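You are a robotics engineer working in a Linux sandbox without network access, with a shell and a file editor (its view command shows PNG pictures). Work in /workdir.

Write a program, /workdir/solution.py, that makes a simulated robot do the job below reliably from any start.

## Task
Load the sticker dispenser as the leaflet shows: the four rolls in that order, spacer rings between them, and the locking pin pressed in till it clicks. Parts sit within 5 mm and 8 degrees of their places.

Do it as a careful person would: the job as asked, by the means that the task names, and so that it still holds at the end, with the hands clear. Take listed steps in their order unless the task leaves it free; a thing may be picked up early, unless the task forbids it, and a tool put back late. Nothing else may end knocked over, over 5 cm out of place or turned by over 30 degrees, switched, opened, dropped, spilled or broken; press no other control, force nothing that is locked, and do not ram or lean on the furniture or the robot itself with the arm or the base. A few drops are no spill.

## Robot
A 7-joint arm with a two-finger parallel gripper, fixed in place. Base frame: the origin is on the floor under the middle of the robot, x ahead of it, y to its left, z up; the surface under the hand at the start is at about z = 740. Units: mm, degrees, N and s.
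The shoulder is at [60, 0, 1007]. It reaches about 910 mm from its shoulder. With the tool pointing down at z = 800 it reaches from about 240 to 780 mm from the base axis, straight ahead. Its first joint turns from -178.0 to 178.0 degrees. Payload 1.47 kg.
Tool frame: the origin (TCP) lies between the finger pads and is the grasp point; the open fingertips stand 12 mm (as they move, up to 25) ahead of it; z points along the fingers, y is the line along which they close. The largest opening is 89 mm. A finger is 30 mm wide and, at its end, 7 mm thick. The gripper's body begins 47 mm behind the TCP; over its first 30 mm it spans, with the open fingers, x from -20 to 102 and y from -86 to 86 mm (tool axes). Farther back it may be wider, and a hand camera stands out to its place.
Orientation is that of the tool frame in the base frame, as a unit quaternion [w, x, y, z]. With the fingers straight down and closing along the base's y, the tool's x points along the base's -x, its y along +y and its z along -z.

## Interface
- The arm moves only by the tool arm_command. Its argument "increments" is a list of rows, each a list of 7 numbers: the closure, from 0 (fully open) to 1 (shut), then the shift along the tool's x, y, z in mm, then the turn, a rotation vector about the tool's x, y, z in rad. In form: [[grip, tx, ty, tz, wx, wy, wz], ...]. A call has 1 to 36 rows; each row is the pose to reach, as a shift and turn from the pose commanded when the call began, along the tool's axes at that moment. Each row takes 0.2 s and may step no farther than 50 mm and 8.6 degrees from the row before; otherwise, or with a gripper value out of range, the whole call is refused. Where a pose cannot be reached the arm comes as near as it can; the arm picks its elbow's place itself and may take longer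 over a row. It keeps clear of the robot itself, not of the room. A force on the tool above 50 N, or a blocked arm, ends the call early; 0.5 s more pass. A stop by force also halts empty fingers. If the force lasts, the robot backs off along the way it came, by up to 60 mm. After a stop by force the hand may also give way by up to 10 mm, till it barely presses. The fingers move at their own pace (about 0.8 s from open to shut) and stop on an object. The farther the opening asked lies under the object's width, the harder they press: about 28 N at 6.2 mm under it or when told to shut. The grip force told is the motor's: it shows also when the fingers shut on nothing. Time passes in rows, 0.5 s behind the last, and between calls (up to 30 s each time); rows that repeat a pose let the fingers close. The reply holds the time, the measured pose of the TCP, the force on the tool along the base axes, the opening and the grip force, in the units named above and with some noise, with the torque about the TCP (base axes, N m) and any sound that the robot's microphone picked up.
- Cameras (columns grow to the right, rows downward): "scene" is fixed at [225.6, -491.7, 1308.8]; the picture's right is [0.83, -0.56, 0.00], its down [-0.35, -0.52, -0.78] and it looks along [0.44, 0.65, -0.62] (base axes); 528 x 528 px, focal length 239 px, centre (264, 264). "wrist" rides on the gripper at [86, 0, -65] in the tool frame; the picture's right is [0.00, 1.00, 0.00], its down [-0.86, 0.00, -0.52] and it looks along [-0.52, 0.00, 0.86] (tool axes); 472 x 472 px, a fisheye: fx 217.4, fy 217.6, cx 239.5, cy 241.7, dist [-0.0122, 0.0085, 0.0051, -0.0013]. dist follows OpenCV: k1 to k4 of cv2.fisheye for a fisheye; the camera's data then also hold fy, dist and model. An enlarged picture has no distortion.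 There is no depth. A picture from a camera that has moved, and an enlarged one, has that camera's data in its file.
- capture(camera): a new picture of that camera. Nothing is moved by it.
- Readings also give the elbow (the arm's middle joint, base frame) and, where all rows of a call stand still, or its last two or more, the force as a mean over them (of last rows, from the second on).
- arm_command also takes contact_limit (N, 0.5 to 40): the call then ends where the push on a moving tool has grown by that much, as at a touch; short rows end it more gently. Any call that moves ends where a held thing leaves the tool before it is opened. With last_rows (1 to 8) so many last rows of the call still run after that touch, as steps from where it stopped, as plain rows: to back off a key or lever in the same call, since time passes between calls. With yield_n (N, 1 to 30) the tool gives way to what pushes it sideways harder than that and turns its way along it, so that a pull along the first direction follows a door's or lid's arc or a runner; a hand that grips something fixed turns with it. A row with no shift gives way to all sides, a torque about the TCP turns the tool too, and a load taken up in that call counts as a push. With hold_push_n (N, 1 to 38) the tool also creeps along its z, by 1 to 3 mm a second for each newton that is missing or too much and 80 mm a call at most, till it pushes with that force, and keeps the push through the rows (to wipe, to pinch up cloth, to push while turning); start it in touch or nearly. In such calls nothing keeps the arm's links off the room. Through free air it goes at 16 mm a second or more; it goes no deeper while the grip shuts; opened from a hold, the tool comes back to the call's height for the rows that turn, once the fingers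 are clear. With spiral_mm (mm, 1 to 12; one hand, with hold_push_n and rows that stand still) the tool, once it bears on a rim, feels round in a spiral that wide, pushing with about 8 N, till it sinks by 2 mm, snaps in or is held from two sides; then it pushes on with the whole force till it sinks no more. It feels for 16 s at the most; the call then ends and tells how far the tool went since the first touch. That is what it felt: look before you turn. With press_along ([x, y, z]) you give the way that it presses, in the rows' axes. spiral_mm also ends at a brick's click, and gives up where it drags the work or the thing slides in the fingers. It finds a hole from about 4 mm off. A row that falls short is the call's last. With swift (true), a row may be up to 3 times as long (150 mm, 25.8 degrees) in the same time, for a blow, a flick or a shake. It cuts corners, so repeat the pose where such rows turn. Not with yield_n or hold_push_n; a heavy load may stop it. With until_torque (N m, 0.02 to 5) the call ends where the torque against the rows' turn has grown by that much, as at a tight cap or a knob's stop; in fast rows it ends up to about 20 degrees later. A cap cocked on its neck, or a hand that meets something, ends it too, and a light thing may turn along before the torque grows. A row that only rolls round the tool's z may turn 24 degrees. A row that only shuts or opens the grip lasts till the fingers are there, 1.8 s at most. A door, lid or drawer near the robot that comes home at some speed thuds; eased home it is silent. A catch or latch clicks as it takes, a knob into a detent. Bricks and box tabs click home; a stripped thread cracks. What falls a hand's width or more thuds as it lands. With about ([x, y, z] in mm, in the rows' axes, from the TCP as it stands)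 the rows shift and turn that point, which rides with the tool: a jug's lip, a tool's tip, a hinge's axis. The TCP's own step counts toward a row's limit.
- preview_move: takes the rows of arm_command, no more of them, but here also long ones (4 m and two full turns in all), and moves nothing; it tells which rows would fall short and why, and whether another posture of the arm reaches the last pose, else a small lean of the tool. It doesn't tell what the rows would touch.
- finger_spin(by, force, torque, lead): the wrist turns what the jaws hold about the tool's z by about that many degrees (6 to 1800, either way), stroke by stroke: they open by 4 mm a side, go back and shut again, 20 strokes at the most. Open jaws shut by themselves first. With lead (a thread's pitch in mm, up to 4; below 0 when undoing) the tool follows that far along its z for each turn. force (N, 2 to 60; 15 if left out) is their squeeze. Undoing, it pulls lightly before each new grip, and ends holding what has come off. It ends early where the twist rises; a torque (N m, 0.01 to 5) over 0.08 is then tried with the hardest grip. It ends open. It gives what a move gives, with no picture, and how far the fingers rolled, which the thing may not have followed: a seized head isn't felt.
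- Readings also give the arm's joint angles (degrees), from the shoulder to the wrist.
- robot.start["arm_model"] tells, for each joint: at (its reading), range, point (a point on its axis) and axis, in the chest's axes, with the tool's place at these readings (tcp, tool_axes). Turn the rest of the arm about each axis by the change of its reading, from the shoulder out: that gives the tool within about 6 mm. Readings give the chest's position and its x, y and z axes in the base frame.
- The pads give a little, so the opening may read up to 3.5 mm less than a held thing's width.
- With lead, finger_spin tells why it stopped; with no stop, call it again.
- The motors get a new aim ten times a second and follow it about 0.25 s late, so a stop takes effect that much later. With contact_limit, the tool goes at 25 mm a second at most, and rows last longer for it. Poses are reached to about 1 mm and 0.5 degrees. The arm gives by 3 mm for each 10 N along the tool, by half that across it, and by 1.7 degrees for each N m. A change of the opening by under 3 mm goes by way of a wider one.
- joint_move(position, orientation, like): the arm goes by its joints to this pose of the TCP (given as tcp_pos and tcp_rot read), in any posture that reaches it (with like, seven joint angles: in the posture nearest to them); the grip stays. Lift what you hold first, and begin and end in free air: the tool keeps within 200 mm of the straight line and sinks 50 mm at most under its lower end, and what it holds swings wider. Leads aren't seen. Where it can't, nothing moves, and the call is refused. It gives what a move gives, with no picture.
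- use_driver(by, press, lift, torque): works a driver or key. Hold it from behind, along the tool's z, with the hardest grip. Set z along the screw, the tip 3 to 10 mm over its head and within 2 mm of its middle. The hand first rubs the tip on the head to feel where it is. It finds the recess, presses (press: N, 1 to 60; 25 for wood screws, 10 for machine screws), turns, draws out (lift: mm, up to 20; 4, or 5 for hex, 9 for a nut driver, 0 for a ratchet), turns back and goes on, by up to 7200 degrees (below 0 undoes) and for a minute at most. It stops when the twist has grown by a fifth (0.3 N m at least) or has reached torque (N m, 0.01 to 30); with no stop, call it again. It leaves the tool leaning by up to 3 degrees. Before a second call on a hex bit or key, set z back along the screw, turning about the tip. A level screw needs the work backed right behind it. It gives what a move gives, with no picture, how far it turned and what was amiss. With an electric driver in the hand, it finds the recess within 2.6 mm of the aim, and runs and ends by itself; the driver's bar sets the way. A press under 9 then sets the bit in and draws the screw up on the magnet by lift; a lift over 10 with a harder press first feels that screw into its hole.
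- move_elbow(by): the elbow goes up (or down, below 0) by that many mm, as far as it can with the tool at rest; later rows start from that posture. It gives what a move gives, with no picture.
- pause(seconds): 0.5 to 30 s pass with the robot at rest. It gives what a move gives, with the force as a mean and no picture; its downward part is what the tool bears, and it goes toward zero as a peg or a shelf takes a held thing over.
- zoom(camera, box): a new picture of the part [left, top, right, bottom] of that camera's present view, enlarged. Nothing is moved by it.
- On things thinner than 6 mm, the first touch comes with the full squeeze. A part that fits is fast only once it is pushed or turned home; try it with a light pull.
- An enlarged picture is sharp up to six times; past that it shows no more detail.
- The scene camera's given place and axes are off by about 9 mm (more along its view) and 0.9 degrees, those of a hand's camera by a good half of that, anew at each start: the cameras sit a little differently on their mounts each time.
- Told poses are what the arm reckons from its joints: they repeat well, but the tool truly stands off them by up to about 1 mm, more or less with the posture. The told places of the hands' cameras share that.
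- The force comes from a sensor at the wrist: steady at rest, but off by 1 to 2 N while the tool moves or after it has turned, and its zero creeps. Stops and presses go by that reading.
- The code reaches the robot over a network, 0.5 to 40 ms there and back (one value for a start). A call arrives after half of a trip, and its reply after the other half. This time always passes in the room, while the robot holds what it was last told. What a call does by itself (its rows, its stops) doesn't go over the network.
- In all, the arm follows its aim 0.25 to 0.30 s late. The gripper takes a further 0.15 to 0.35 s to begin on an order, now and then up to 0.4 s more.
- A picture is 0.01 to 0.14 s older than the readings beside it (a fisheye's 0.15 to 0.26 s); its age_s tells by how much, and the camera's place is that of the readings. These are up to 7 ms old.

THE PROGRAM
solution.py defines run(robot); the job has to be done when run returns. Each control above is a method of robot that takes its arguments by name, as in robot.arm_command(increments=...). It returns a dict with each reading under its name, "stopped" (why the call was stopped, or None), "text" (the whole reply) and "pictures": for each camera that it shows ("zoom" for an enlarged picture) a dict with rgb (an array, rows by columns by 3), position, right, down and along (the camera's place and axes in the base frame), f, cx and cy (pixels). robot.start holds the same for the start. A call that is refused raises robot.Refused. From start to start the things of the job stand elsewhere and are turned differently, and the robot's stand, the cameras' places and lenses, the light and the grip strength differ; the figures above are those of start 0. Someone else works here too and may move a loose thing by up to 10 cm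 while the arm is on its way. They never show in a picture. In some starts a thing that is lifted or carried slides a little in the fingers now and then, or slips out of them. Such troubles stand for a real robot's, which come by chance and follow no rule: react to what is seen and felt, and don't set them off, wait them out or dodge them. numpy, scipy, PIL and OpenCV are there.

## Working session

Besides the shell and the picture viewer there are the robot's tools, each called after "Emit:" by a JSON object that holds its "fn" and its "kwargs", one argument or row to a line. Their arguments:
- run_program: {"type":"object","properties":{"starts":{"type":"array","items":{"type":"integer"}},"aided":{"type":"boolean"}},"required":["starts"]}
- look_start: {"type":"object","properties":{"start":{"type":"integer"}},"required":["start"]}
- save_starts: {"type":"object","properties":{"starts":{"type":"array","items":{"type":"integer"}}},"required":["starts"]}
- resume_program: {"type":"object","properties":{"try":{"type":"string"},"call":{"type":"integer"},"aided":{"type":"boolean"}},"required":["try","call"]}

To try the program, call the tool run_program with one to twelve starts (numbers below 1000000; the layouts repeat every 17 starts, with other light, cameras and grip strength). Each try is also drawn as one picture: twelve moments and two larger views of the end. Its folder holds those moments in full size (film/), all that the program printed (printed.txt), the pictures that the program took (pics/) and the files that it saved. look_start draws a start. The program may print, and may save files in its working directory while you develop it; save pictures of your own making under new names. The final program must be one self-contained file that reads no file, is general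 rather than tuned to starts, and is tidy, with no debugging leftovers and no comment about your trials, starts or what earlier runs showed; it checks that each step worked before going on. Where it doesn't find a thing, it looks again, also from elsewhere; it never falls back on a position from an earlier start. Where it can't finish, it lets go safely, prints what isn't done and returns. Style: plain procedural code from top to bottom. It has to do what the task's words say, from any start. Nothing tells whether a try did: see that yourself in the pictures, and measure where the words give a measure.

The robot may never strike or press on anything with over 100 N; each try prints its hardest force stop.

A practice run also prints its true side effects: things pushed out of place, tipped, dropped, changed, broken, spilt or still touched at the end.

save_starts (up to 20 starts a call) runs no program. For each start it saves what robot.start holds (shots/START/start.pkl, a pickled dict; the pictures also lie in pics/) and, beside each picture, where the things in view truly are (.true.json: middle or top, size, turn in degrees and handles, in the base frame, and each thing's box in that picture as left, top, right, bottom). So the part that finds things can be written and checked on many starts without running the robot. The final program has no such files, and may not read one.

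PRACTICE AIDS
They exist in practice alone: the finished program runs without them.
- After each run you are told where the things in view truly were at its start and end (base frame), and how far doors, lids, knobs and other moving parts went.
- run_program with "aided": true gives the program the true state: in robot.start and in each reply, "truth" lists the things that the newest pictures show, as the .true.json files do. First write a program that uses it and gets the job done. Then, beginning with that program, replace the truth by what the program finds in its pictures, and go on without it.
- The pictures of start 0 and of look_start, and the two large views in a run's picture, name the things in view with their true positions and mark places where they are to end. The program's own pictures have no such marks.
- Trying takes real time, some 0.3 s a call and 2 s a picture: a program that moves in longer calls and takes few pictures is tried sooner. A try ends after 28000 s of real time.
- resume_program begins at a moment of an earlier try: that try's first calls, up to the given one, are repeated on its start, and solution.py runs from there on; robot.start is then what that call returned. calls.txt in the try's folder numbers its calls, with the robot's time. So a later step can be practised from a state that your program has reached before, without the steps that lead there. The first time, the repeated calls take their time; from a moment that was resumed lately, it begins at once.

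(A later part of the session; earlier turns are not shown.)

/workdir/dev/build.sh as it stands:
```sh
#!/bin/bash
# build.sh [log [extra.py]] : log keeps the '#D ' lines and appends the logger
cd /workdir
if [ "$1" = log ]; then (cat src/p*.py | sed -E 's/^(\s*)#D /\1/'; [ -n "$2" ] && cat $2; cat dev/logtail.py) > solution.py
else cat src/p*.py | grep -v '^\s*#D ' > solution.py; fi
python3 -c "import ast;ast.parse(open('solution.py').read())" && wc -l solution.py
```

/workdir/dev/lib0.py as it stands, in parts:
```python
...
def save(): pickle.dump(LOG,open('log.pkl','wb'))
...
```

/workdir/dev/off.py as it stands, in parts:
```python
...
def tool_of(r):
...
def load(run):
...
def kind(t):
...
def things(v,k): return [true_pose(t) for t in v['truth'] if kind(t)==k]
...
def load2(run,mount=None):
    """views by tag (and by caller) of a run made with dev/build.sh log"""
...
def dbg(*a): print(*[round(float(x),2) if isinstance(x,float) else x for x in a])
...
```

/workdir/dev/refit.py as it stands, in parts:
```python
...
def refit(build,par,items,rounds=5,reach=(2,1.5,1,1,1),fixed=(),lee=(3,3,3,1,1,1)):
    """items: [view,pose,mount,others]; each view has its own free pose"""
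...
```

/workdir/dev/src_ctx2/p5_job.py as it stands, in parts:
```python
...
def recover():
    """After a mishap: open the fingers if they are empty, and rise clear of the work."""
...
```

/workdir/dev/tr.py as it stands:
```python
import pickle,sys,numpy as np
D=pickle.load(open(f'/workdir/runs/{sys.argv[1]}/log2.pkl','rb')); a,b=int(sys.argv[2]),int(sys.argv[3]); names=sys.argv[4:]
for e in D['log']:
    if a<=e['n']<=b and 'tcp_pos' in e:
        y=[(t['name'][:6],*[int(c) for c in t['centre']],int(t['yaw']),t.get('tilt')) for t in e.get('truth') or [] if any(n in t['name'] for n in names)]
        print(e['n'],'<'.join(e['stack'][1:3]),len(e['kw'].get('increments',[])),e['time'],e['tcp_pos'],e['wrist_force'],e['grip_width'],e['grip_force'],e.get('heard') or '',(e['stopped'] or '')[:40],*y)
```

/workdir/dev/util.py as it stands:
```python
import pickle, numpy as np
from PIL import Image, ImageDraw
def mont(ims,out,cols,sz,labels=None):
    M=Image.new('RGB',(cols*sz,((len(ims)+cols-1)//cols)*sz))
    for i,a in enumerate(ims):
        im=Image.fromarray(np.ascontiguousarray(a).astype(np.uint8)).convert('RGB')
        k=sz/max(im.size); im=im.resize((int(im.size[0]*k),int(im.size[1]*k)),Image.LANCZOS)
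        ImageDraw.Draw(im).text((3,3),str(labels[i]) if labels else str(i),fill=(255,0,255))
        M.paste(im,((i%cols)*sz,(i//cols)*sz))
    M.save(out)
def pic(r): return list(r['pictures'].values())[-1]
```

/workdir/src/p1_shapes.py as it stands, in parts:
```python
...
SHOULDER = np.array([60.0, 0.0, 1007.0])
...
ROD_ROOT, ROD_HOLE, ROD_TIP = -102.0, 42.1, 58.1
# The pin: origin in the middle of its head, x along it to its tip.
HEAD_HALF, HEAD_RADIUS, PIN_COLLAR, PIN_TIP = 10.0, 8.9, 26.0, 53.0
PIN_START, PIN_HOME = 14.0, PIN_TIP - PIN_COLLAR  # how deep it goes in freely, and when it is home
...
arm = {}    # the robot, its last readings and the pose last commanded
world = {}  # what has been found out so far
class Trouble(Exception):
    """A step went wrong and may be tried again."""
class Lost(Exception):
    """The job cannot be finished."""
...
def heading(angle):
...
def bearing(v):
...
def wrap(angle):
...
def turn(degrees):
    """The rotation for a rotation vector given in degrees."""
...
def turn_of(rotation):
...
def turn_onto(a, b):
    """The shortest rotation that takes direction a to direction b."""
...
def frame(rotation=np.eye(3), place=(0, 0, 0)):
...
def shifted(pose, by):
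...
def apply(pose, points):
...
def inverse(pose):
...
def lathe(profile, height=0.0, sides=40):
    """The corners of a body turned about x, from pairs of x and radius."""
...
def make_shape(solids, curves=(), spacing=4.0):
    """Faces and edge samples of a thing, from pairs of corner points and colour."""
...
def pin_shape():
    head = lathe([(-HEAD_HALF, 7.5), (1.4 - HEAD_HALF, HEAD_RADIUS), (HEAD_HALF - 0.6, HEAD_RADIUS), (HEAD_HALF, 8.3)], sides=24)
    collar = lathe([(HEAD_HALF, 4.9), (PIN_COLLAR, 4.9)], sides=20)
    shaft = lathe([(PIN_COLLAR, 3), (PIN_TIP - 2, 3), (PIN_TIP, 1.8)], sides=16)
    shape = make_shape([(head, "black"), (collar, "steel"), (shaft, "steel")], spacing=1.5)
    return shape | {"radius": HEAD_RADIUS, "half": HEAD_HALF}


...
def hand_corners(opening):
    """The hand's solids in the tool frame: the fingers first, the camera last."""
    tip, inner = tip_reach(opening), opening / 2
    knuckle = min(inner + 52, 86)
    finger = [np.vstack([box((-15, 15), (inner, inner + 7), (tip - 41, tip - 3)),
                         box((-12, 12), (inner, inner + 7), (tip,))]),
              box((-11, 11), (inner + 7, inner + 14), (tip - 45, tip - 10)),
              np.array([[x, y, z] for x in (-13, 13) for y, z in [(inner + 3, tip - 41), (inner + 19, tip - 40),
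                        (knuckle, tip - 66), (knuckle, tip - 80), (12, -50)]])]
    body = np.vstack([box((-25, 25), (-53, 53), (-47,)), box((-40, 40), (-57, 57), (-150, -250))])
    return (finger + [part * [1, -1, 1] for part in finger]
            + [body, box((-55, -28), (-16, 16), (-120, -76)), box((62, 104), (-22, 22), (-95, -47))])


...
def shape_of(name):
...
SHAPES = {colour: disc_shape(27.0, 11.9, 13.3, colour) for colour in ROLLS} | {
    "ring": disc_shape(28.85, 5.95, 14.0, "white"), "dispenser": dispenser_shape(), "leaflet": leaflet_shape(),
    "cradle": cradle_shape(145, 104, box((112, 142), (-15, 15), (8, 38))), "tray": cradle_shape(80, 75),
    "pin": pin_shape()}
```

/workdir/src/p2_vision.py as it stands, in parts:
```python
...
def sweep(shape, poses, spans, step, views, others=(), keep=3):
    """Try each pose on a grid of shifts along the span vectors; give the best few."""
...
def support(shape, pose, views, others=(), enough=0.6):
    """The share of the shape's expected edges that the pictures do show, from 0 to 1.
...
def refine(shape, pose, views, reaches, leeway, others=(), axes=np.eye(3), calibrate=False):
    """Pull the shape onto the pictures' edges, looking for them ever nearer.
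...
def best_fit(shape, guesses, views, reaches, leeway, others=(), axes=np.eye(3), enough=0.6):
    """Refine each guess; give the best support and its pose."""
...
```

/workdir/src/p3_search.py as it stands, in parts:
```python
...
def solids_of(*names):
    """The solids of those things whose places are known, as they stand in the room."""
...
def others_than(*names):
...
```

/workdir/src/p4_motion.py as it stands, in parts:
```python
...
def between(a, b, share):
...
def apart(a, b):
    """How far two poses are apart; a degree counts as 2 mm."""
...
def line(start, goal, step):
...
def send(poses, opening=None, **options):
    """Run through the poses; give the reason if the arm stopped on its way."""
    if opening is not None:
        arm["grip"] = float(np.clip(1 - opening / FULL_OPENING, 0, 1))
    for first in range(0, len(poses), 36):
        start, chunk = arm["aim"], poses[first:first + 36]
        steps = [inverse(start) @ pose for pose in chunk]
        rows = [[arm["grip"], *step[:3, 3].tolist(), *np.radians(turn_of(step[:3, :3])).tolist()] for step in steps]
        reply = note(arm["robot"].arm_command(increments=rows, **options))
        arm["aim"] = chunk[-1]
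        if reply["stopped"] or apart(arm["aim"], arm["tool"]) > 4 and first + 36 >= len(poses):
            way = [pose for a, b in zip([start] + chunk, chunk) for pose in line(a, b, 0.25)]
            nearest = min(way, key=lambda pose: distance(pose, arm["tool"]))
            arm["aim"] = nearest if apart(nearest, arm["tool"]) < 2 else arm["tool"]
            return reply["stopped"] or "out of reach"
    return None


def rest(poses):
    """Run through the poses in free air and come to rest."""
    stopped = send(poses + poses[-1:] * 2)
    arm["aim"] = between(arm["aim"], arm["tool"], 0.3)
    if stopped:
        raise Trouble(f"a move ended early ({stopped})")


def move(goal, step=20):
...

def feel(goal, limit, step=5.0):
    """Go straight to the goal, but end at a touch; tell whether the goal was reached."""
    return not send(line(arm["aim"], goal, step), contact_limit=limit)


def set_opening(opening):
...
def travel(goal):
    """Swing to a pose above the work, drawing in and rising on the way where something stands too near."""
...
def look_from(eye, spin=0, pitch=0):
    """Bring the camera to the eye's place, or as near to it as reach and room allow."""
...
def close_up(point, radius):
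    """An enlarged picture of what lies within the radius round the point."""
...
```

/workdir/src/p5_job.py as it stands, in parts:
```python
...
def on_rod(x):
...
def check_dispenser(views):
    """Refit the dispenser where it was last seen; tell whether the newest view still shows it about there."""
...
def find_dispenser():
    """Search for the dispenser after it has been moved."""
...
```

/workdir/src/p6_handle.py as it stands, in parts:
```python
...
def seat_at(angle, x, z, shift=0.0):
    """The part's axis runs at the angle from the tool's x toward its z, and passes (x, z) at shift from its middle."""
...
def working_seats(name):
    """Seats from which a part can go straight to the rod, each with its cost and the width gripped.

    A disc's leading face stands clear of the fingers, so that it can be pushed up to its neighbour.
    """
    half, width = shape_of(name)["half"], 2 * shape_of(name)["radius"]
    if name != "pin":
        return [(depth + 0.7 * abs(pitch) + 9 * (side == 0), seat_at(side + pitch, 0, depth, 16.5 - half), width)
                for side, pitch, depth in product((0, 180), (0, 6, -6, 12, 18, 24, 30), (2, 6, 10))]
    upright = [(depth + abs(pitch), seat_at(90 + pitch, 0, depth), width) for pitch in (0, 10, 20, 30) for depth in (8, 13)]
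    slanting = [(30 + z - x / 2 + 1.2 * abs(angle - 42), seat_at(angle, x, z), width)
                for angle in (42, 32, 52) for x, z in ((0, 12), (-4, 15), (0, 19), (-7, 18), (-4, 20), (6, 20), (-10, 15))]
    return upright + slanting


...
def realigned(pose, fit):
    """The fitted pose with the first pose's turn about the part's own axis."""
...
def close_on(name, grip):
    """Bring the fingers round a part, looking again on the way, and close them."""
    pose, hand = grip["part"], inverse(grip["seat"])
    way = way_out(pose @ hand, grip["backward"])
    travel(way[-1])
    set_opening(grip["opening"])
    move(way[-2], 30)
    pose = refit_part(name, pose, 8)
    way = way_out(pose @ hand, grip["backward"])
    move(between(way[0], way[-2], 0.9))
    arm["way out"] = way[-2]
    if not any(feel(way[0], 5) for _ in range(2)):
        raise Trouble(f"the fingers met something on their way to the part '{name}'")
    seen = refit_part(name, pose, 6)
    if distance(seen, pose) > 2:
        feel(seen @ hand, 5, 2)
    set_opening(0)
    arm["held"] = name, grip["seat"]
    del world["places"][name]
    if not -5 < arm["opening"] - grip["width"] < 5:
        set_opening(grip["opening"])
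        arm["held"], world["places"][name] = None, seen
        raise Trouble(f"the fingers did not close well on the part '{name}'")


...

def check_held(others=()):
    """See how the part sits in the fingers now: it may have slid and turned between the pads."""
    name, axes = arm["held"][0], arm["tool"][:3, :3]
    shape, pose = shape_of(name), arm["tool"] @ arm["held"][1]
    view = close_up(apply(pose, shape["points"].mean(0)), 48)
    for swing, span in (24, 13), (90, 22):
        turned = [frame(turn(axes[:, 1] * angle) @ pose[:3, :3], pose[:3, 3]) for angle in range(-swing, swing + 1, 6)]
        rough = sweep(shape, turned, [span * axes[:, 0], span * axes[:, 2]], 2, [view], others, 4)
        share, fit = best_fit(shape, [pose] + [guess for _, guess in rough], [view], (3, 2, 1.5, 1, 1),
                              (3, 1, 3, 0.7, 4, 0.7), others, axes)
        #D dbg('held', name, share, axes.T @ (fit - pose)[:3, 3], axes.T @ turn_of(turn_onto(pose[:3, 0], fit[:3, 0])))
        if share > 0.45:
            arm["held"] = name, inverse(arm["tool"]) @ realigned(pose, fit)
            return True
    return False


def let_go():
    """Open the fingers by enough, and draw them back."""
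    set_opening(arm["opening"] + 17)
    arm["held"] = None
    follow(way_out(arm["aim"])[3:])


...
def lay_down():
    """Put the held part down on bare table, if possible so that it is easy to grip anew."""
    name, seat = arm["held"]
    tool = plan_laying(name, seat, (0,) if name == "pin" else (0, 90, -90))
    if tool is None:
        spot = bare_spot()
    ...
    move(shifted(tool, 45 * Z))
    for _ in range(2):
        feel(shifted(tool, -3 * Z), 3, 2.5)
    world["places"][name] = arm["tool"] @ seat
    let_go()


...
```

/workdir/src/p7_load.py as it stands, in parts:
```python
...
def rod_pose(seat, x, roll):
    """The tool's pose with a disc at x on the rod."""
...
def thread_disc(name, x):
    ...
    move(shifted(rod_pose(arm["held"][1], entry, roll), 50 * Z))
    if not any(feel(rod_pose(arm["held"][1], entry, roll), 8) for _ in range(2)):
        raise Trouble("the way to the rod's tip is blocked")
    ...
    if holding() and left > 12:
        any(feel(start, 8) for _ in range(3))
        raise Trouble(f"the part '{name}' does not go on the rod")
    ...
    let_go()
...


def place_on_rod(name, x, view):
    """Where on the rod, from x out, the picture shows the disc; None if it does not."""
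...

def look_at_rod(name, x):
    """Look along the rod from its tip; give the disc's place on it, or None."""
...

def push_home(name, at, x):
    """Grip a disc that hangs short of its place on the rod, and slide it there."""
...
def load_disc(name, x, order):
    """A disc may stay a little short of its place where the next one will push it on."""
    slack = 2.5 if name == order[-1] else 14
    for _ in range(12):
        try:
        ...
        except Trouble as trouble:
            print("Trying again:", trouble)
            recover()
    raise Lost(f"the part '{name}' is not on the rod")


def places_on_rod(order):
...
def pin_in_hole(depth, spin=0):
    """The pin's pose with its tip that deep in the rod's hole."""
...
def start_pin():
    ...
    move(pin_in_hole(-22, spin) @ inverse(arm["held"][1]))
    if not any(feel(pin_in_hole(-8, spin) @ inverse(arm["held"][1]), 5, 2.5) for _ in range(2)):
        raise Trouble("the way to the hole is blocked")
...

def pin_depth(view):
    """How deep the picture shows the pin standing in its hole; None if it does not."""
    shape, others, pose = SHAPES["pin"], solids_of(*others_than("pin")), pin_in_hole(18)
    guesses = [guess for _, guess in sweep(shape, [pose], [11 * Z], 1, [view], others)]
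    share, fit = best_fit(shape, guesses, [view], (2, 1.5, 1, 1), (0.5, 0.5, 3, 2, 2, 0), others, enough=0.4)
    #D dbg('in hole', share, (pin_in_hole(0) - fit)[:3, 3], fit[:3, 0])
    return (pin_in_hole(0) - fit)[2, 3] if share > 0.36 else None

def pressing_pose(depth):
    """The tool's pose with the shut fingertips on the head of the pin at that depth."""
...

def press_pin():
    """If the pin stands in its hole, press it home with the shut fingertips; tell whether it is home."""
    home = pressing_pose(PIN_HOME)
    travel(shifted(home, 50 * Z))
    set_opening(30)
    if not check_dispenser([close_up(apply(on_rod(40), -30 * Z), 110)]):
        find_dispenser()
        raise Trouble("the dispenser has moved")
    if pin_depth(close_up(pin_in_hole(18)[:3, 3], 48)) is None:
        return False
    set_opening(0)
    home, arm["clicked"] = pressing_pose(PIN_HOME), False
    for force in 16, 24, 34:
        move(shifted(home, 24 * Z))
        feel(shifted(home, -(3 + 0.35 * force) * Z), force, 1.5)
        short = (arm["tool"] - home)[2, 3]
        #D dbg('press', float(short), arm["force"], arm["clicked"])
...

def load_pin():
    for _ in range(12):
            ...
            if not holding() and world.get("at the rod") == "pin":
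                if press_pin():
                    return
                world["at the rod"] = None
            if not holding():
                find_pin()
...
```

View /tmp/m.png

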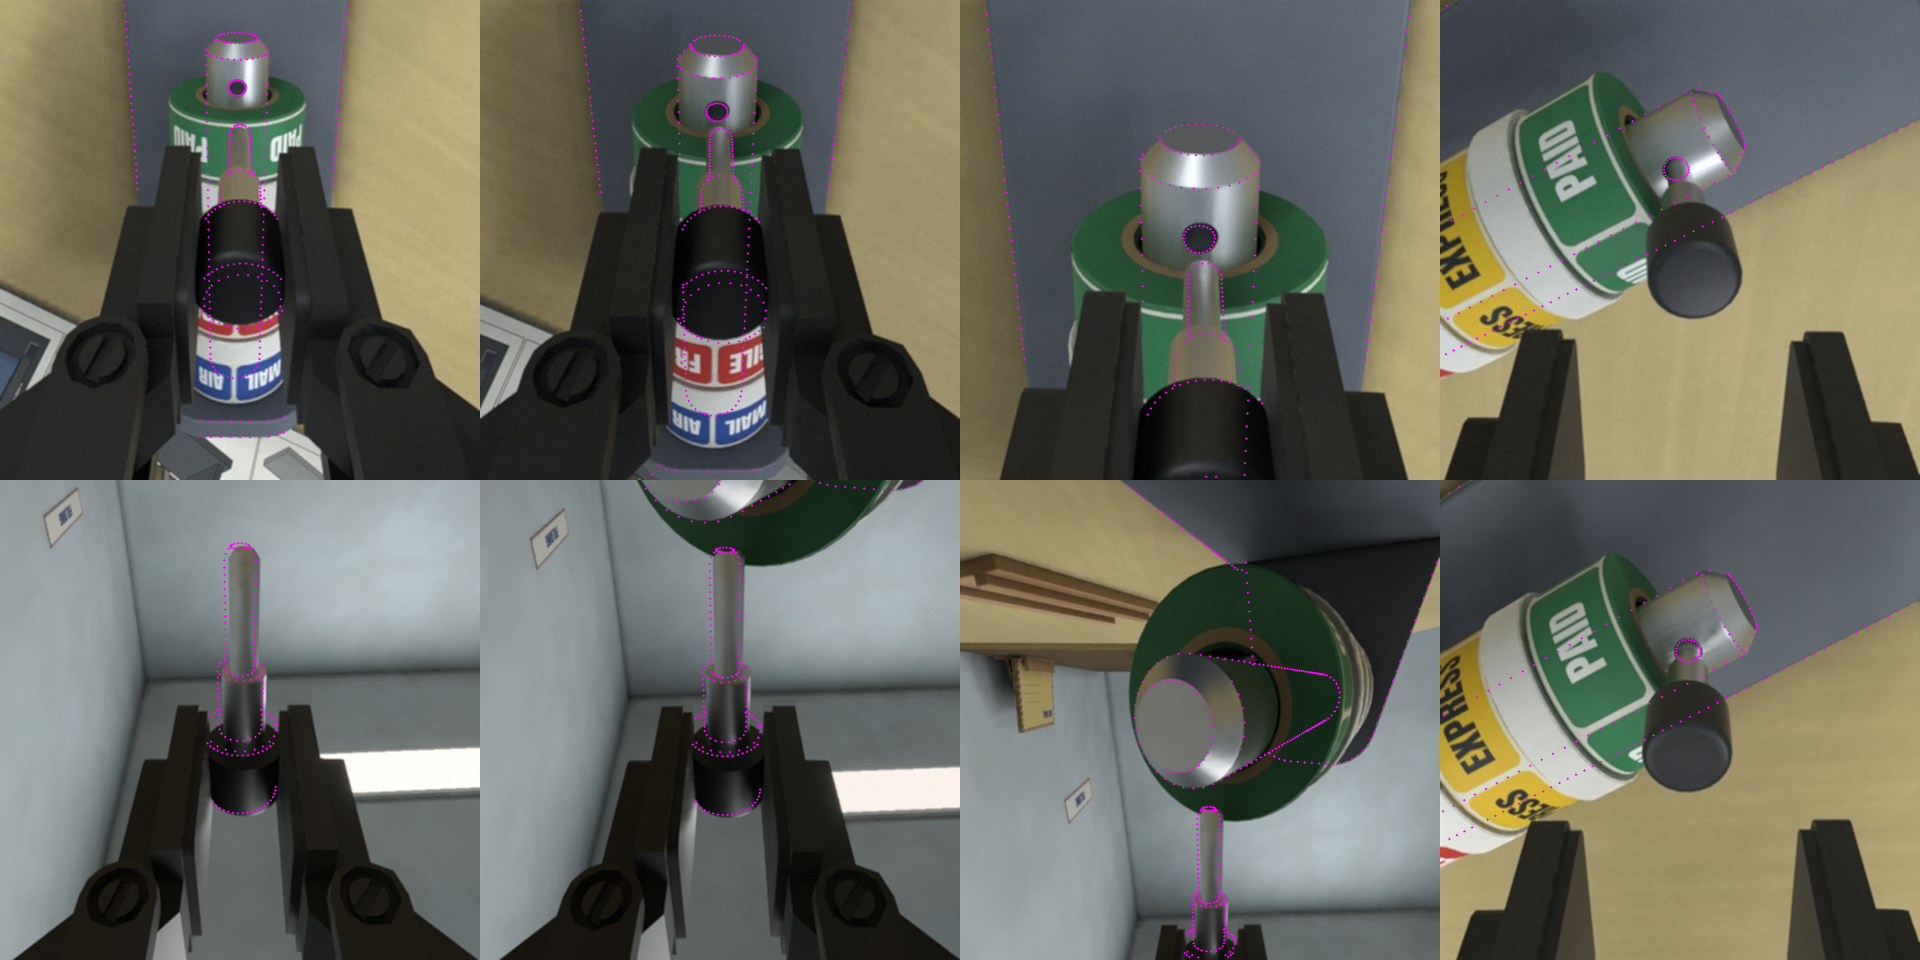

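```bash
cd /workdir; cat dev/refit.py; grep -h "held " runs/01[46]*/mylog.txt | awk '{gsub(/[\[\]]/," "); print}' | awk '{n=NF; x=$(n-5); z=$(n-3); if (x*x+z*z>9) print}' | head -20
cat > /tmp/a.py <<'E'
exec(open('/workdir/dev/off.py').read())
V=load2('016_start44')
ims=[]
for v in V['all']:
    if v['n'] in (300,292,295):
        ims.append(cv2.resize(v['rgb'],(700,700),interpolation=cv2.INTER_CUBIC)); print(v['rgb'].shape,v['f'])
Image.fromarray(np.hstack(ims)).save('/tmp/m.png')
E
python3 /tmp/a.py
```

```text
exec(open('/workdir/dev/off.py').read())
from scipy.spatial import cKDTree
def refit(build,par,items,rounds=5,reach=(2,1.5,1,1,1),fixed=(),lee=(3,3,3,1,1,1)):
    """items: [view,pose,mount,others]; each view has its own free pose"""
    keys=[k for k in par if k not in fixed]
    for it in range(rounds):
        sh=build(par); tree=cKDTree(np.c_[sh['edges'][:,0],3*abs(sh['edges'][:,1])]); D=[]
        for k in keys:
            s2=build(par|{k:par[k]+.05}); E2=s2['edges']; j=cKDTree(np.c_[E2[:,0],3*abs(E2[:,1])]).query(tree.data)[1]
            d=E2[j,0]-sh['edges'][:,0]; d-=E2[j,1]*(d*E2[j,1]).sum(1)[:,None]; d/=.05; d[np.linalg.norm(d,axis=1)>2]=0; D.append(d)
        D=np.array(D); H=np.eye(len(keys))*1e-1; g=np.zeros(len(keys)); t3=cKDTree(sh['edges'][:,0]); res=[]
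        for item in items:
            vs,pose,world['mount'],oth,world['table colour']=item
            pose=item[1]=refine(sh,pose,vs,(reach[it],),lee,oth); n=len(keys); Hh=np.zeros((n+6,n+6)); gg=np.zeros(n+6)
            for v in vs:
                P,A,C,_=outline(sh,pose,v,oth,2000)
                if len(P)<8: continue
                goal,N,st,off=find_edges(v,P,A,C,reach[it]); sc=pixels_per_mm(v,P.mean(0))
                idx=t3.query(apply(inverse(pose),P))[1]; px=project(v,P)
                dirs=[D[k][idx]@pose[:3,:3].T for k in range(len(keys))]+[np.broadcast_to(e,P.shape) for e in np.eye(3)]+[np.cross(e,P-pose[:3,3])/57 for e in np.eye(3)]
                J=np.column_stack([((project(v,P+.01*d)-px)*N).sum(1)/.01 for d in dirs])/sc; r=off/sc
                w=st/(1+(r/(.4*reach[it]))**2)**2; Hh+=J.T@(J*w[:,None]); gg+=J.T@(w*r); res+=list(r[st>.5])
            B=Hh[:n,n:]@np.linalg.inv(Hh[n:,n:]+np.diag(1/(np.array(lee)+1e-3)**2)*.1); H+=Hh[:n,:n]-B@Hh[n:,:n]; g+=gg[:n]-B@gg[n:]
        st=np.linalg.solve(H,g); par={**par,**{k:par[k]+s for k,s in zip(keys,st)}}
        if it in(0,rounds-1): print('mad %.3f'%np.median(np.abs(res)),{k:round(float(v),2) for k,v in par.items()})
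    return par
 212  held ring 3 0.92117  2.   0.38 0.41  0.91
 215  held ring 3 0.9612037   0.35 -0.32 -0.08  1.01
 229  held ring 3 0.9362126  -0.22  0.12 -0.07  1.09
 232  held ring 3 0.9842995  -0.05 -0.06 -0.11  1.11
 169  held ring 3 0.92289424  -0.3  -1.33 -0.03  0.54
 172  held ring 3 0.94215935   0.33  0.07 -0.39  1.57
 164  held ring 3 0.8331533  -0.19 -0.63 -0.53  0.39
 167  held ring 3 0.866586   0.11 -0.21 -0.1   2.23
 165  held ring 3 0.8081798  1.59 0.12 0.56  0.50
 168  held ring 3 0.7927153   1.01  0.05 -0.64  2.05
 170  held ring 3 0.8506582  -0.06  0.89 -0.81  0.42
 173  held ring 3 0.8892089   0.52  0.16 -0.1   1.63
 164  held ring 3 0.9046975   1.24 -0.46 -0.49  0.92
 167  held ring 3 0.91214585  -0.31 -0.24  0.47  0.17
 166  held ring 3 0.8583651  0.27 0.36 0.19  0.79
 169  held ring 3 0.893008   0.41  0.19 -0.68  0.06
 257  held pin 0.7898626  -6.76  0.1   5.72   -0.04  6.97 -0.01 
(472, 472, 3) 716.4
(472, 472, 3) 449.2
(472, 472, 3) 455.6
```

View /tmp/m.png

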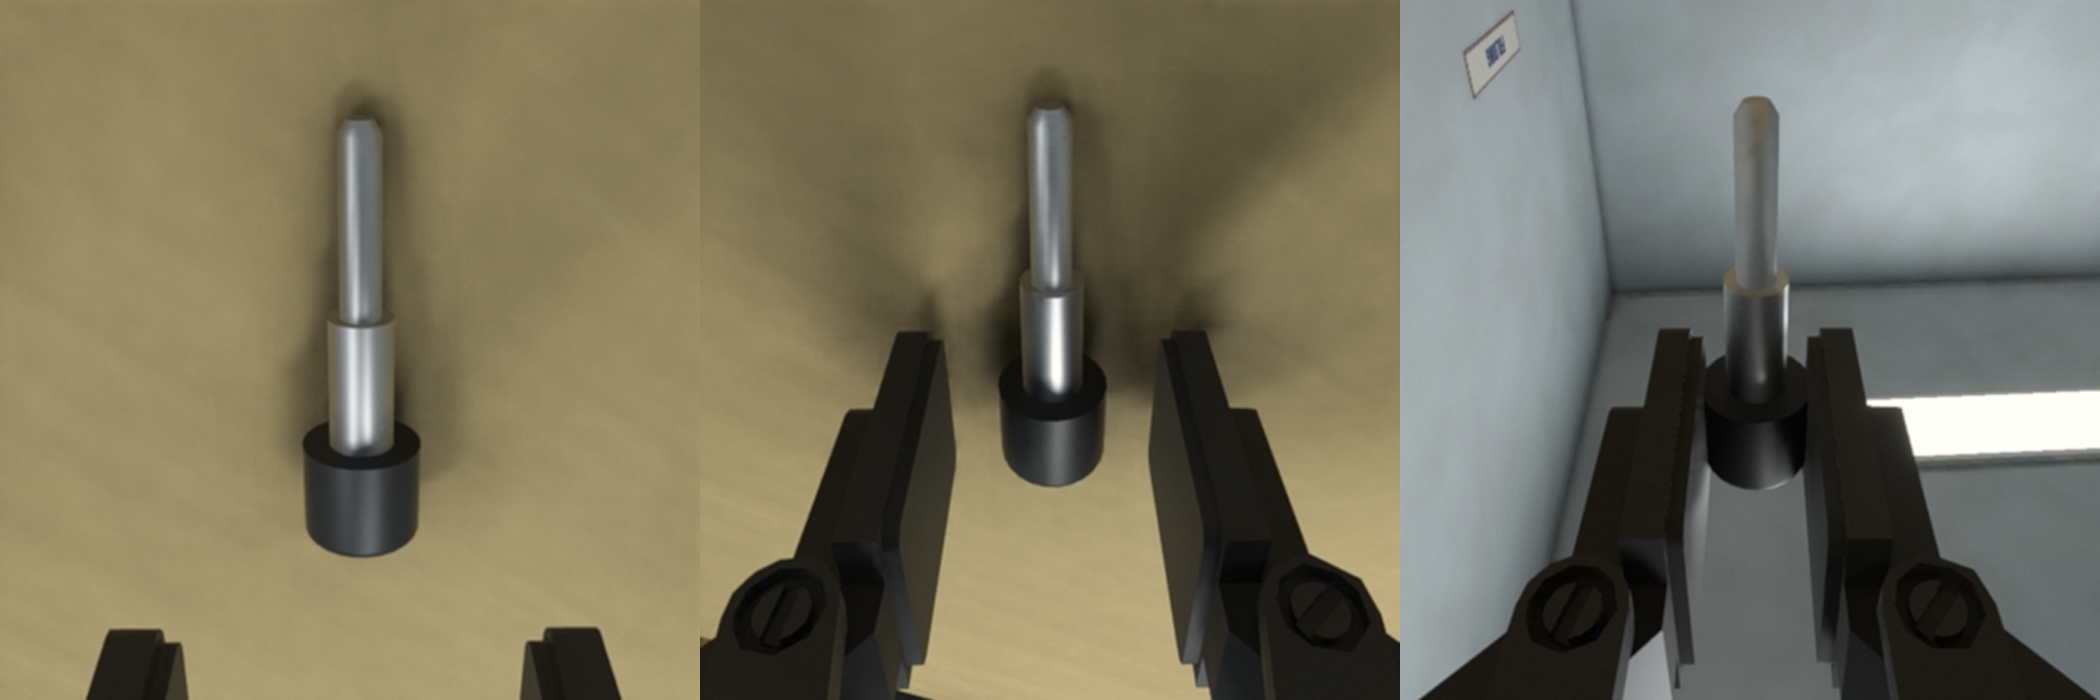

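```bash
cd /workdir && cat > /tmp/b.py <<'E'
exec(open('/workdir/dev/refit.py').read())
def build(p):
    head = lathe([(-10, p['top']), (p['rnd'] - 10, p['hr']), (p['hl'], p['hr'])], sides=24)
    collar = lathe([(p['hl'], p['cr']), (p['cl'], p['cr'])], sides=20)
    shaft = lathe([(p['cl'], p['sr']), (p['tip'] - p['ch'], p['sr']), (p['tip'], p['tr'])], sides=16)
    return make_shape([(head, "black"), (collar, "steel"), (shaft, "steel")], spacing=1.0)
par=dict(top=7.5,rnd=1.4,hr=8.9,hl=10,cr=4.9,cl=26,sr=3,tip=53,ch=2,tr=1.8)
items=[]
def add(V,ns):
    vs=[v for v in V['all'] if v['n'] in ns]; e=vs[-1]['e']; world['mount']=e['mount']; world['places']={k:p for k,p in e['places'].items() if k!='pin'}
    tp=things(vs[0],'pin')[0]; oth=solids_of(*world['places'])
    p=refine(SHAPES['pin'],tp,vs,(3,2,1.5,1),(3,3,3,3,3,3),oth); s=support(SHAPES['pin'],p,vs,oth)
    print(ns,round(s,2),(p-tp)[:3,3],tp[:3,0])
    if s>.45: items.append([vs,p,e['mount'],oth,world['table colour']])
V=load2('016_start44'); add(V,(263,265,267,271,274)); add(V,(284,286,288,292,295))
V=load2('016_start47'); add(V,(241,243,245,249,252))
for s in (35,36,38,39,40,41):
    V=load2('014_start%d'%s); add(V,[v['n'] for v in V['pin']])
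print(refit(build,par,items,rounds=6,reach=(1.5,1,1,.8,.8,.8),lee=(3,3,3,3,3,3)))
print(refit(build,par,items[:2],rounds=6,reach=(1.5,1,1,.8,.8,.8),lee=(3,3,3,3,3,3)))
E
python3 /tmp/b.py
```

```text
(263, 265, 267, 271, 274) 0.6 [-0.19  1.    0.42] [ 0.22 -0.97  0.05]
(284, 286, 288, 292, 295) 0.71 [ 0.15  0.61 -0.32] [ 0.98 -0.12 -0.14]
(241, 243, 245, 249, 252) 0.6 [-0.63  0.26  0.49] [-0. -0. -1.]
[286, 288, 290] 0.66 [ 0.4  -0.28 -0.72] [0.97 0.22 0.05]
[220, 222, 224] 0.54 [0.04 0.51 0.3 ] [-0. -0. -1.]
[217, 219, 221] 0.48 [-0.4   1.38  1.38] [-0. -0. -1.]
[217, 219, 221] 0.5 [-0.31 -0.06  0.37] [-0. -0. -1.]
[224, 226, 228] 0.52 [ 1.11 -0.4   0.5 ] [-0. -0. -1.]
[214, 216, 218] 0.64 [-0.28  0.45 -0.12] [ 0.7  -0.7  -0.17]
mad 0.286 {'top': 7.66, 'rnd': 1.31, 'hr': 8.82, 'hl': 9.84, 'cr': 4.87, 'cl': 25.96, 'sr': 2.97, 'tip': 52.88, 'ch': 1.81, 'tr': 1.77}
mad 0.205 {'top': 7.75, 'rnd': 1.34, 'hr': 8.79, 'hl': 9.65, 'cr': 4.85, 'cl': 25.88, 'sr': 2.98, 'tip': 52.86, 'ch': 1.49, 'tr': 1.78}
{'top': np.float64(7.754614090468652), 'rnd': np.float64(1.3438030466479352), 'hr': np.float64(8.789544587994836), 'hl': np.float64(9.65409076381379), 'cr': np.float64(4.85274432882994), 'cl': np.float64(25.882563569369502), 'sr': np.float64(2.9803997574494967), 'tip': np.float64(52.8633726703896), 'ch': np.float64(1.4923226085362606), 'tr': np.float64(1.7825444096182443)}
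mad 0.299 {'top': 8.02, 'rnd': 1.04, 'hr': 8.81, 'hl': 9.58, 'cr': 4.88, 'cl': 25.62, 'sr': 2.98, 'tip': 52.54, 'ch': 1.82, 'tr': 1.82}
mad 0.221 {'top': 7.96, 'rnd': 0.97, 'hr': 8.69, 'hl': 9.5, 'cr': 4.87, 'cl': 25.54, 'sr': 2.96, 'tip': 52.46, 'ch': 1.44, 'tr': 1.75}
{'top': np.float64(7.964891751382288), 'rnd': np.float64(0.9683086866827596), 'hr': np.float64(8.690528556933648), 'hl': np.float64(9.497593305324012), 'cr': np.float64(4.8685825830107525), 'cl': np.float64(25.543031819589782), 'sr': np.float64(2.9641510527597434), 'tip': np.float64(52.461742681574854), 'ch': np.float64(1.4393185287277253), 'tr': np.float64(1.7510292582292346)}
```

```bash
cd /workdir && cat > /tmp/c.py <<'E'
exec(open('/workdir/dev/off.py').read())
# true motion of the held part relative to the tool between successive replies
for f in sorted(glob.glob('/workdir/runs/01[3-9]*/log2.pkl')):
    D=pickle.load(open(f,'rb')); prev=None; tool=None
    for e in D['log']:
        if 'tcp_pos' in e: tool=tool_of(e)
        if not e.get('held') or tool is None or e.get('opening',0)<3: prev=None; continue
        k=e['held'][0].split()[0]; c=[np.array(t['centre']) for t in e.get('truth') or [] if kind(t)==k]
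        if not c: continue
        c=min(c,key=lambda c:np.linalg.norm(c-tool[:3,3])); r=apply(inverse(tool),c)
        if np.linalg.norm(r)>70: prev=None; continue
        if prev is not None and np.linalg.norm(r-prev)>2.5 and e.get('grip_width',99)>3: print(f.split('/')[-2],e['n'],k,e['stack'][1:3],(r-prev).round(1),'down in tool',(-tool[2,:3]).round(2),e.get('grip_width'))
        prev=r
E
python3 /tmp/c.py | head -50
```

```text
013_start34 77 ring ['set_opening', 'thread_disc'] [-1.1  0.   2.5] down in tool [0.02 0.   1.  ] 74.5
013_start34 204 green ['set_opening', 'thread_disc'] [-1.  -0.   2.4] down in tool [0. 0. 1.] 70.3
014_start35 97 ring ['set_opening', 'thread_disc'] [-2.  -0.1  2.2] down in tool [0.04 0.   1.  ] 74.5
014_start35 122 red ['set_opening', 'thread_disc'] [-1.2 -0.1  2.4] down in tool [-0.01  0.    1.  ] 70.5
014_start35 192 yellow ['set_opening', 'thread_disc'] [-2.5 -0.8  2. ] down in tool [-0.02  0.    1.  ] 70.5
014_start37 40 blue ['rest', 'travel'] [ 1.1  2.3 -0.7] down in tool [-0.  0.  1.] 52.8
014_start38 49 blue ['set_opening', 'thread_disc'] [-0.5 -1.   2.3] down in tool [-0.    0.01  1.  ] 70.3
014_start38 123 ring ['set_opening', 'thread_disc'] [-2.   0.7  1.9] down in tool [ 0.02 -0.    1.  ] 74.2
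014_start40 76 ring ['set_opening', 'thread_disc'] [-0.   0.2  2.7] down in tool [0.03 0.   1.  ] 74.5
014_start40 153 yellow ['set_opening', 'thread_disc'] [-0.9 -0.6  2.3] down in tool [-0.01  0.    1.  ] 70.6
014_start40 179 ring ['set_opening', 'thread_disc'] [-1.2  0.5  2.4] down in tool [0.02 0.   1.  ] 74.5
014_start41 49 blue ['set_opening', 'thread_disc'] [-1.8 -0.2  3.2] down in tool [-0.01 -0.    1.  ] 70.4
014_start41 99 red ['set_opening', 'thread_disc'] [-0.3  0.   2.7] down in tool [-0. -0.  1.] 70.4
014_start41 147 yellow ['set_opening', 'thread_disc'] [-2.7 -0.1  1. ] down in tool [-0.01 -0.    1.  ] 70.4
015_start51 80 red [] [21.5 23.3 17. ] down in tool [-0.03 -0.01  1.  ] 88.9
015_start51 149 ring ['set_opening'] [ 6.7 -0.1 11.8] down in tool [ 0.01 -0.    1.  ] 88.5
015_start53 67 ring [] [32.  13.2 35.4] down in tool [0.01 0.   1.  ] 88.4
015_start53 117 yellow [] [-3.6 17.9 23.5] down in tool [-0.02 -0.    1.  ] 88.8
015_start56 42 blue ['set_opening'] [-0.3 -0.1 14.1] down in tool [-0.02 -0.    1.  ] 88.3
016_start44 138 red ['set_opening', 'let_go'] [-3.   0.1  1. ] down in tool [-0.01  0.    1.  ] 70.4
016_start44 164 ring ['set_opening', 'let_go'] [-2.  -1.   1.2] down in tool [ 0.02 -0.    1.  ] 74.3
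016_start44 190 yellow ['set_opening', 'let_go'] [-1.5  0.1  2.1] down in tool [-0.03 -0.    1.  ] 70.4
016_start44 281 pin ['set_opening', 'let_go'] [ 2.  -0.3  2. ] down in tool [ 0. -0.  1.] 22.8
```

```bash
cd /workdir && cat > /tmp/c.py <<'E'
exec(open('/workdir/dev/off.py').read())
for f in sorted(glob.glob('/workdir/runs/01[3-9]*/log2.pkl')):
    D=pickle.load(open(f,'rb')); prev=None; tool=None; seat=None
    for e in D['log']:
        if 'tcp_pos' in e: tool=tool_of(e); w=e['grip_width']
        if not e.get('held') or tool is None: seat=None; continue
        if seat is None: seat=e['held'][1]
        if 'tcp_pos' not in e or 'set_opening' in e['stack'] or w>62 or w<3: continue
        k=e['held'][0].split()[0]; c=[np.array(t['centre']) for t in e.get('truth') or [] if kind(t)==k]
        if not c: continue
        c=min(c,key=lambda c:np.linalg.norm(c-tool[:3,3])); r=apply(inverse(tool),c)-apply(seat,21.5*X*(k=='pin'))
        if np.linalg.norm(r)>3 and (prev is None or np.linalg.norm(r-prev)>2): print(f.split('/')[-2],e['n'],k,e['stack'][1:3],r.round(1),'down in tool',(-tool[2,:3]).round(2),w)
        prev=r
E
python3 /tmp/c.py | head -50; python3 dev/tr.py 016_start44 94 104 ring red | cut -c1-330
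```

```text
014_start37 98 red ['rest', 'pick_disc'] [-1.1  0.1  5. ] down in tool [-0.02 -0.    1.  ] 53.5
015_start51 176 green ['rest', 'pick_disc'] [ 2.4 -0.6 -3.6] down in tool [-0.04  0.    1.  ] 53.5
015_start53 164 green ['rest', 'pick_disc'] [ 1.7  0.6 -3.8] down in tool [-0.01  0.    1.  ] 53.5
015_start55 39 blue ['rest', 'pick_disc'] [ 0.1 -0.5  4.7] down in tool [-0.02  0.    1.  ] 53.8
016_start44 276 pin ['rest', 'pick_up'] [ 3.   0.6 -1.1] down in tool [-0.01 -0.    1.  ] 5.6
94 rest<move 3 187.6 [325.0, -537.3, 830.7] [0.2, -0.1, 0.2] 71.3 0.0   ('spacer', 429, -288, 814, 162, 90) ('red st', 319, -541, 775, 123, 90) ('spacer', 670, -272, 777, -13, 90) ('spacer', 658, -325, 777, -12, 90)
95 feel<<genexpr> 11 190.3 [323.8, -537.2, 776.0] [-0.1, 0.2, 0.0] 71.3 0.0   ('spacer', 429, -288, 814, 162, 90) ('red st', 319, -541, 775, 123, 90) ('spacer', 670, -272, 777, -13, 90) ('spacer', 658, -325, 777, -12, 90)
97 set_opening<close_on 1 192.3 [323.9, -537.9, 776.6] [-0.5, 0.5, 0.1] 53.6 27.8   ('spacer', 429, -288, 814, 162, 90) ('red st', 319, -541, 775, 123, 90) ('spacer', 670, -272, 777, -13, 90) ('spacer', 658, -325, 777, -12, 90)
98 rest<pick_up 12 195.2 [323.9, -537.8, 900.0] [0.0, -0.1, -0.3] 53.6 27.9   ('spacer', 429, -288, 814, 162, 90) ('red st', 319, -541, 898, 123, 90) ('spacer', 670, -272, 777, -13, 90) ('spacer', 658, -325, 777, -12, 90)
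99 rest<travel 32 202.4 [380.2, -437.1, 920.0] [-0.5, 0.5, -0.1] 0.0 22.4 thud stopped in row 32: the held thing left t ('spacer', 429, -288, 814, 162, 90) ('red st', 381, -447, 780, -39, 90) ('spacer', 670, -272, 777, -13, 90) ('spacer', 658, -325, 777, -12, 90)
100 set_opening<recover 1 203.5 [380.2, -437.1, 920.0] [-0.4, 0.5, -0.1] 30.0 0.1   ('spacer', 429, -288, 814, 162, 90) ('red st', 381, -447, 780, -39, 90) ('spacer', 670, -272, 777, -13, 90) ('spacer', 658, -325, 777, -12, 90)
101 rest<travel 22 208.5 [140.0, -452.6, 1060.0] [0.2, 0.4, -0.5] 30.0 0.0   ('spacer', 429, -288, 814, 162, 90) ('red st', 381, -447, 780, -39, 90) ('spacer', 670, -272, 777, -13, 90) ('spacer', 658, -325, 777, -12, 90)
103 rest<travel 11 211.3 [355.5, -353.0, 1060.5] [-0.1, 0.4, -0.1] 30.0 0.1   ('spacer', 429, -288, 814, 162, 90) ('red st', 381, -447, 780, -39, 90) ('spacer', 670, -272, 777, -13, 90) ('spacer', 658, -325, 777, -12, 90)
104 survey<find_disc 0 212.3 [355.5, -353.0, 1060.2] [-0.2, 0.3, -0.1] 30.0 0.1   ('spacer', 429, -288, 814, 162, 90) ('red st', 381, -447, 780, -39, 90) ('spacer', 670, -272, 777, -13, 90) ('spacer', 658, -325, 777, -12, 90)
```

```bash
cd /workdir && python3 - <<'E'
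import re
def sub(f,a,b,n=1):
    s=open('src/'+f).read(); assert s.count(a)>=1,(f,a); 
    if n==1: assert s.count(a)==1,(f,a,s.count(a))
    open('src/'+f,'w').write(s.replace(a,b))
sub('p1_shapes.py','''    head = lathe([(-HEAD_HALF, 7.5), (1.4 - HEAD_HALF, HEAD_RADIUS), (HEAD_HALF - 0.6, HEAD_RADIUS), (HEAD_HALF, 8.3)], sides=24)
    collar = lathe([(HEAD_HALF, 4.9), (PIN_COLLAR, 4.9)], sides=20)
    shaft = lathe([(PIN_COLLAR, 3), (PIN_TIP - 2, 3), (PIN_TIP, 1.8)], sides=16)''','''    head = lathe([(-HEAD_HALF, 7.8), (1.2 - HEAD_HALF, HEAD_RADIUS), (HEAD_HALF, HEAD_RADIUS)], sides=24)
    collar = lathe([(HEAD_HALF, 4.86), (PIN_COLLAR, 4.86)], sides=20)
    shaft = lathe([(PIN_COLLAR, 2.97), (PIN_TIP - 1.5, 2.97), (PIN_TIP, 1.8)], sides=16)''')
sub('p1_shapes.py','10.0, 8.9, 26.0, 53.0','9.8, 8.75, 25.9, 52.9')
sub('p1_shapes.py','(-150, -250))','(-150, -290))')
sub('p4_motion.py','''        if reply["stopped"] or apart(arm["aim"], arm["tool"]) > 4 and first + 36 >= len(poses):
''','''        short = apart(arm["aim"], arm["tool"]) > 4 and first + 36 >= len(poses)
        if short and not reply["stopped"] and np.linalg.norm(arm["force"]) > 4:
            return "held back"
        if short or reply["stopped"]:
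''')
sub('p4_motion.py','''    arm["aim"] = between(arm["aim"], arm["tool"], 0.3)
    if stopped:
        raise Trouble(f"a move ended early ({stopped})")
''','''    if stopped:
        raise Trouble(f"a move ended early ({stopped})")
    arm["aim"] = between(arm["aim"], arm["tool"], 0.3)
''')
sub('p4_motion.py','''def feel(goal, limit, step=5.0):
    """Go straight to the goal, but end at a touch; tell whether the goal was reached."""
    return not send(line(arm["aim"], goal, step), contact_limit=limit)
''','''def feel(goal, limit, step=5.0, tries=2):
    """Go straight to the goal, but end at a touch that is felt on each try; tell whether the goal was reached."""
    return any(not send(line(arm["aim"], goal, step), contact_limit=limit) for _ in range(tries))
''')
sub('p6_handle.py','if not any(feel(way[0], 5) for _ in range(2)):','if not feel(way[0], 5):')
sub('p6_handle.py','''    for _ in range(2):
        feel(shifted(tool, -3 * Z), 3, 2.5)
''','''    feel(shifted(tool, -3 * Z), 3, 2.5)
''')
sub('p7_load.py','if not any(feel(rod_pose(arm["held"][1], entry, roll), 8) for _ in range(2)):','if not feel(rod_pose(arm["held"][1], entry, roll), 8):')
sub('p7_load.py','any(feel(start, 8) for _ in range(3))','feel(start, 8, tries=3)')
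sub('p7_load.py','if not any(feel(pin_in_hole(-8, spin) @ inverse(arm["held"][1]), 5, 2.5) for _ in range(2)):','if not feel(pin_in_hole(-8, spin) @ inverse(arm["held"][1]), 5, 2.5):')
sub('p6_handle.py','''    slanting = [(30 + z - x / 2 + 1.2 * abs(angle - 42), seat_at(angle, x, z), width)
                for angle in (42, 32, 52) for x, z in ((0, 12), (-4, 15), (0, 19), (-7, 18), (-4, 20), (6, 20), (-10, 15))]
''','''    points = (0, 12), (-4, 15), (0, 19), (-7, 18), (-7, 20), (-3, 21), (6, 20), (-10, 15)
    slanting = [(30 + z - x / 2 + 1.2 * abs(angle - 42), seat_at(angle, x, z), width)
                for angle in (42, 32, 52, 20, 0) for x, z in points]
''')
s=open('src/p6_handle.py').read()
a=s.index('def check_held'); b=s.index('def let_go')
s=s[:a]+'''def check_held(others=()):
    """See how the part sits in the fingers now.

    It is likeliest to sit as gripped or to have slid down; a turn between the pads has to fit clearly better.
    """
    name, axes = arm["held"][0], arm["tool"][:3, :3] @ arm["sliding axes"]
    shape, pose = shape_of(name), arm["tool"] @ arm["held"][1]
    view, best, seen = close_up(apply(pose, shape["points"].mean(0)), 48), 0.4, None
    for swing, span, firmness in (0, 0, 6), (24, 13, 1), (90, 22, 1):
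        turned = [frame(turn(axes[:, 1] * angle) @ pose[:3, :3], pose[:3, 3]) for angle in range(-swing, swing + 1, 6)]
        rough = sweep(shape, turned, [(span + 0.1) * axes[:, 0], max(span, 13) * axes[:, 2]], 2, [view], others, 4)
        share, fit = best_fit(shape, [pose] + [guess for _, guess in rough], [view], (3, 2, 1.5, 1, 1),
                              (3 / firmness, 1, 3, 0.7, 4 / firmness, 0.7), others, axes)
        #D dbg('held', name, share, axes.T @ (fit - pose)[:3, 3], axes.T @ turn_of(turn_onto(pose[:3, 0], fit[:3, 0])))
        if share > best + 0.05:
            best, seen = share, fit
        if swing and seen is not None:
            arm["held"] = name, inverse(arm["tool"]) @ realigned(pose, seen)
            return True
    return False


'''+s[b:]
s=s.replace('''    arm["held"] = name, grip["seat"]
''','''    arm["held"] = name, grip["seat"]
    arm["sliding axes"] = turn_onto(Z, -arm["tool"][2, :3] * [1, 0, 1])
''')
open('src/p6_handle.py','w').write(s)
s=open('src/p7_load.py').read()
s=s.replace('''    guesses = [guess for _, guess in sweep(shape, [pose], [11 * Z], 1, [view], others)]
    share, fit = best_fit(shape, guesses, [view], (2, 1.5, 1, 1), (0.5, 0.5, 3, 2, 2, 0), others, enough=0.4)
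''','''    pivot = frame(place=pin_in_hole(PIN_TIP + 8)[:3, 3])
    leaning = [pivot @ frame(turn(4 * heading(angle))) @ inverse(pivot) @ pose for angle in range(0, 360, 45)]
    guesses = [guess for poses in ([pose], leaning) for _, guess in sweep(shape, poses, [11 * Z], 1, [view], others)]
    share, fit = best_fit(shape, guesses, [view], (2, 1.5, 1, 1), (0.7, 0.7, 3, 1.5, 1.5, 0), others, enough=0.4)
''')
s=s.replace('''    for force in 16, 24, 34:
        move(shifted(home, 24 * Z))
        feel(shifted(home, -(3 + 0.35 * force) * Z), force, 1.5)
''','''    for force in 14, 22, 32:
        move(shifted(home, 24 * Z))
        feel(shifted(home, -0.7 * force * Z), force, 1.5, 1)
''')
open('src/p7_load.py','w').write(s)
E
cat > /tmp/a.py <<'E'
exec(open('/workdir/dev/off.py').read())
for run,ns,pick in (('016_start47',(257,260),253),('016_start44',(300,303),296)):
    V=load2(run); L={e['n']:e for e in world['log']}
    arm['held']=L[pick+1]['held']; arm["sliding axes"] = turn_onto(Z, -tool_of(L[pick])[2, :3] * [1, 0, 1])
    for v in V['all']:
        e=v['e']; world['mount']=e['mount']
        if v['n'] in ns:
            arm['tool']=v['tool']; close_up=lambda *a: v
            tp=things(v,'pin')[0]; print('before',(inverse(v['tool'])@tp)[:3,3]-arm['held'][1][:3,3]); check_held(); est=v['tool']@arm['held'][1]
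            print(run,v['n'],'tip err',apply(est,53*X)-apply(tp,53*X))
        if v['n'] in (289,334,342) and e['stack'][1]=='press_pin':
            world['places']=e['places']; print(pin_depth(v))
E
python3 /tmp/a.py
```

```text
before [1.15 0.56 1.75]
016_start47 257 tip err [-1.41  0.26 -0.05]
before [-1.35  2.16 -0.52]
016_start47 260 tip err [-0.07  3.02 -0.3 ]
10.707866643472244
before [-0.19  1.56 -0.45]
016_start44 300 tip err [ 1.49  0.33 -0.47]
before [-0.15  0.64 -0.63]
016_start44 303 tip err [ 0.35 -0.35 -0.25]
19.08676620544486
26.725675224690804
```

```bash
cd /workdir && python3 - <<'E'
s=open('src/p7_load.py').read()
a=s.index('def look_at_rod'); b=s.index('def push_home')
s=s[:a]+'''def view_rod(x, turned):
    """A picture of the rod round x, from its tip's side or turned from there, that shows the dispenser in its place."""
    for _ in range(3):
        middle, side = on_rod(x)[:3, 3], bearing(on_rod(0)[:, 0]) + turned
        look_from(middle + 170 * Z + 110 * heading(side), np.clip(wrap(side - bearing(middle - SHOULDER)), -120, 120))
        view = close_up(middle, 125)
        if check_dispenser([view]):
            return view
        find_dispenser()
    raise Trouble("the rod cannot be seen")


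def look_at_rod(name, x):
    """The disc's place on the rod, or None if it is not seen there from any side."""
    places = (place_on_rod(name, x, view_rod((x + ROD_TIP) / 2, turned)) for turned in (0, 50, -50))
    return next((place for place in places if place is not None), None)


'''+s[b:]
a=s.index('def pin_depth'); b=s.index('def pressing_pose')
s=s[:a]+'''def pin_stands():
    """Look, if need be from several sides, whether the pin stands in its hole; it may lean a little."""
    for turned in 0, 60, -60:
        view_rod(ROD_HOLE, turned)
        pose, pivot = pin_in_hole(16), frame(place=pin_in_hole(PIN_TIP + 8)[:3, 3])
        views, others = [close_up(pose[:3, 3], 50)], solids_of(*others_than("pin"))
        leaning = [pivot @ frame(turn(5 * heading(angle))) @ inverse(pivot) @ pose for angle in range(0, 360, 45)]
        guesses = [guess for poses in ([pose], leaning) for _, guess in sweep(SHAPES["pin"], poses, [12 * Z], 1, views, others)]
        share, fit = best_fit(SHAPES["pin"], guesses, views, (2, 1.5, 1, 1), (0.7, 0.7, 3, 1.5, 1.5, 0), others, enough=0.4)
        #D dbg('in hole', share, (pin_in_hole(0) - fit)[:3, 3], fit[:3, 0])
        if share > 0.4:
            return True
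    return False


'''+s[b:]
a=s.index('def press_pin'); b=s.index('def load_pin')
s=s[:a]+'''def press_pin():
    """Press on the pin's head with the shut fingertips till it clicks, or stands as deep as it can."""
    home, arm["clicked"] = pressing_pose(PIN_HOME), False
    travel(shifted(home, 55 * Z))
    set_opening(0)
    for force in 14, 22, 32:
        move(shifted(home, 28 * Z))
        feel(shifted(home, -0.7 * force * Z), force, 1.5, 1)
        short = (arm["tool"] - home)[2, 3]
        #D dbg('press', float(short), arm["force"], arm["clicked"])
        if arm["clicked"] or short < 1.5 and force > 20:
            return move(shifted(home, 55 * Z))
    raise Trouble("the pin did not click home")


'''+s[b:]
s=s.replace('''                if press_pin():
                    return
                world["at the rod"] = None
''','''                if pin_stands():
                    press_pin()
                    if pin_stands():
                        return
                world["at the rod"] = None
''')
s=s.replace('''            print("Trying again:", trouble)
            recover()
    raise Lost(f"the part''','''            print("Trying again:", trouble)
            recover()
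            if attempt % 2:
                world["places"].pop(name, None)
    raise Lost(f"the part''').replace('''    slack = 2.5 if name == order[-1] else 14
    for _ in range(12):''','''    slack = 2.5 if name == order[-1] else 14
    for attempt in range(12):''')
open('src/p7_load.py','w').write(s)
E
dev/build.sh log
```

```text
1634 solution.py
```

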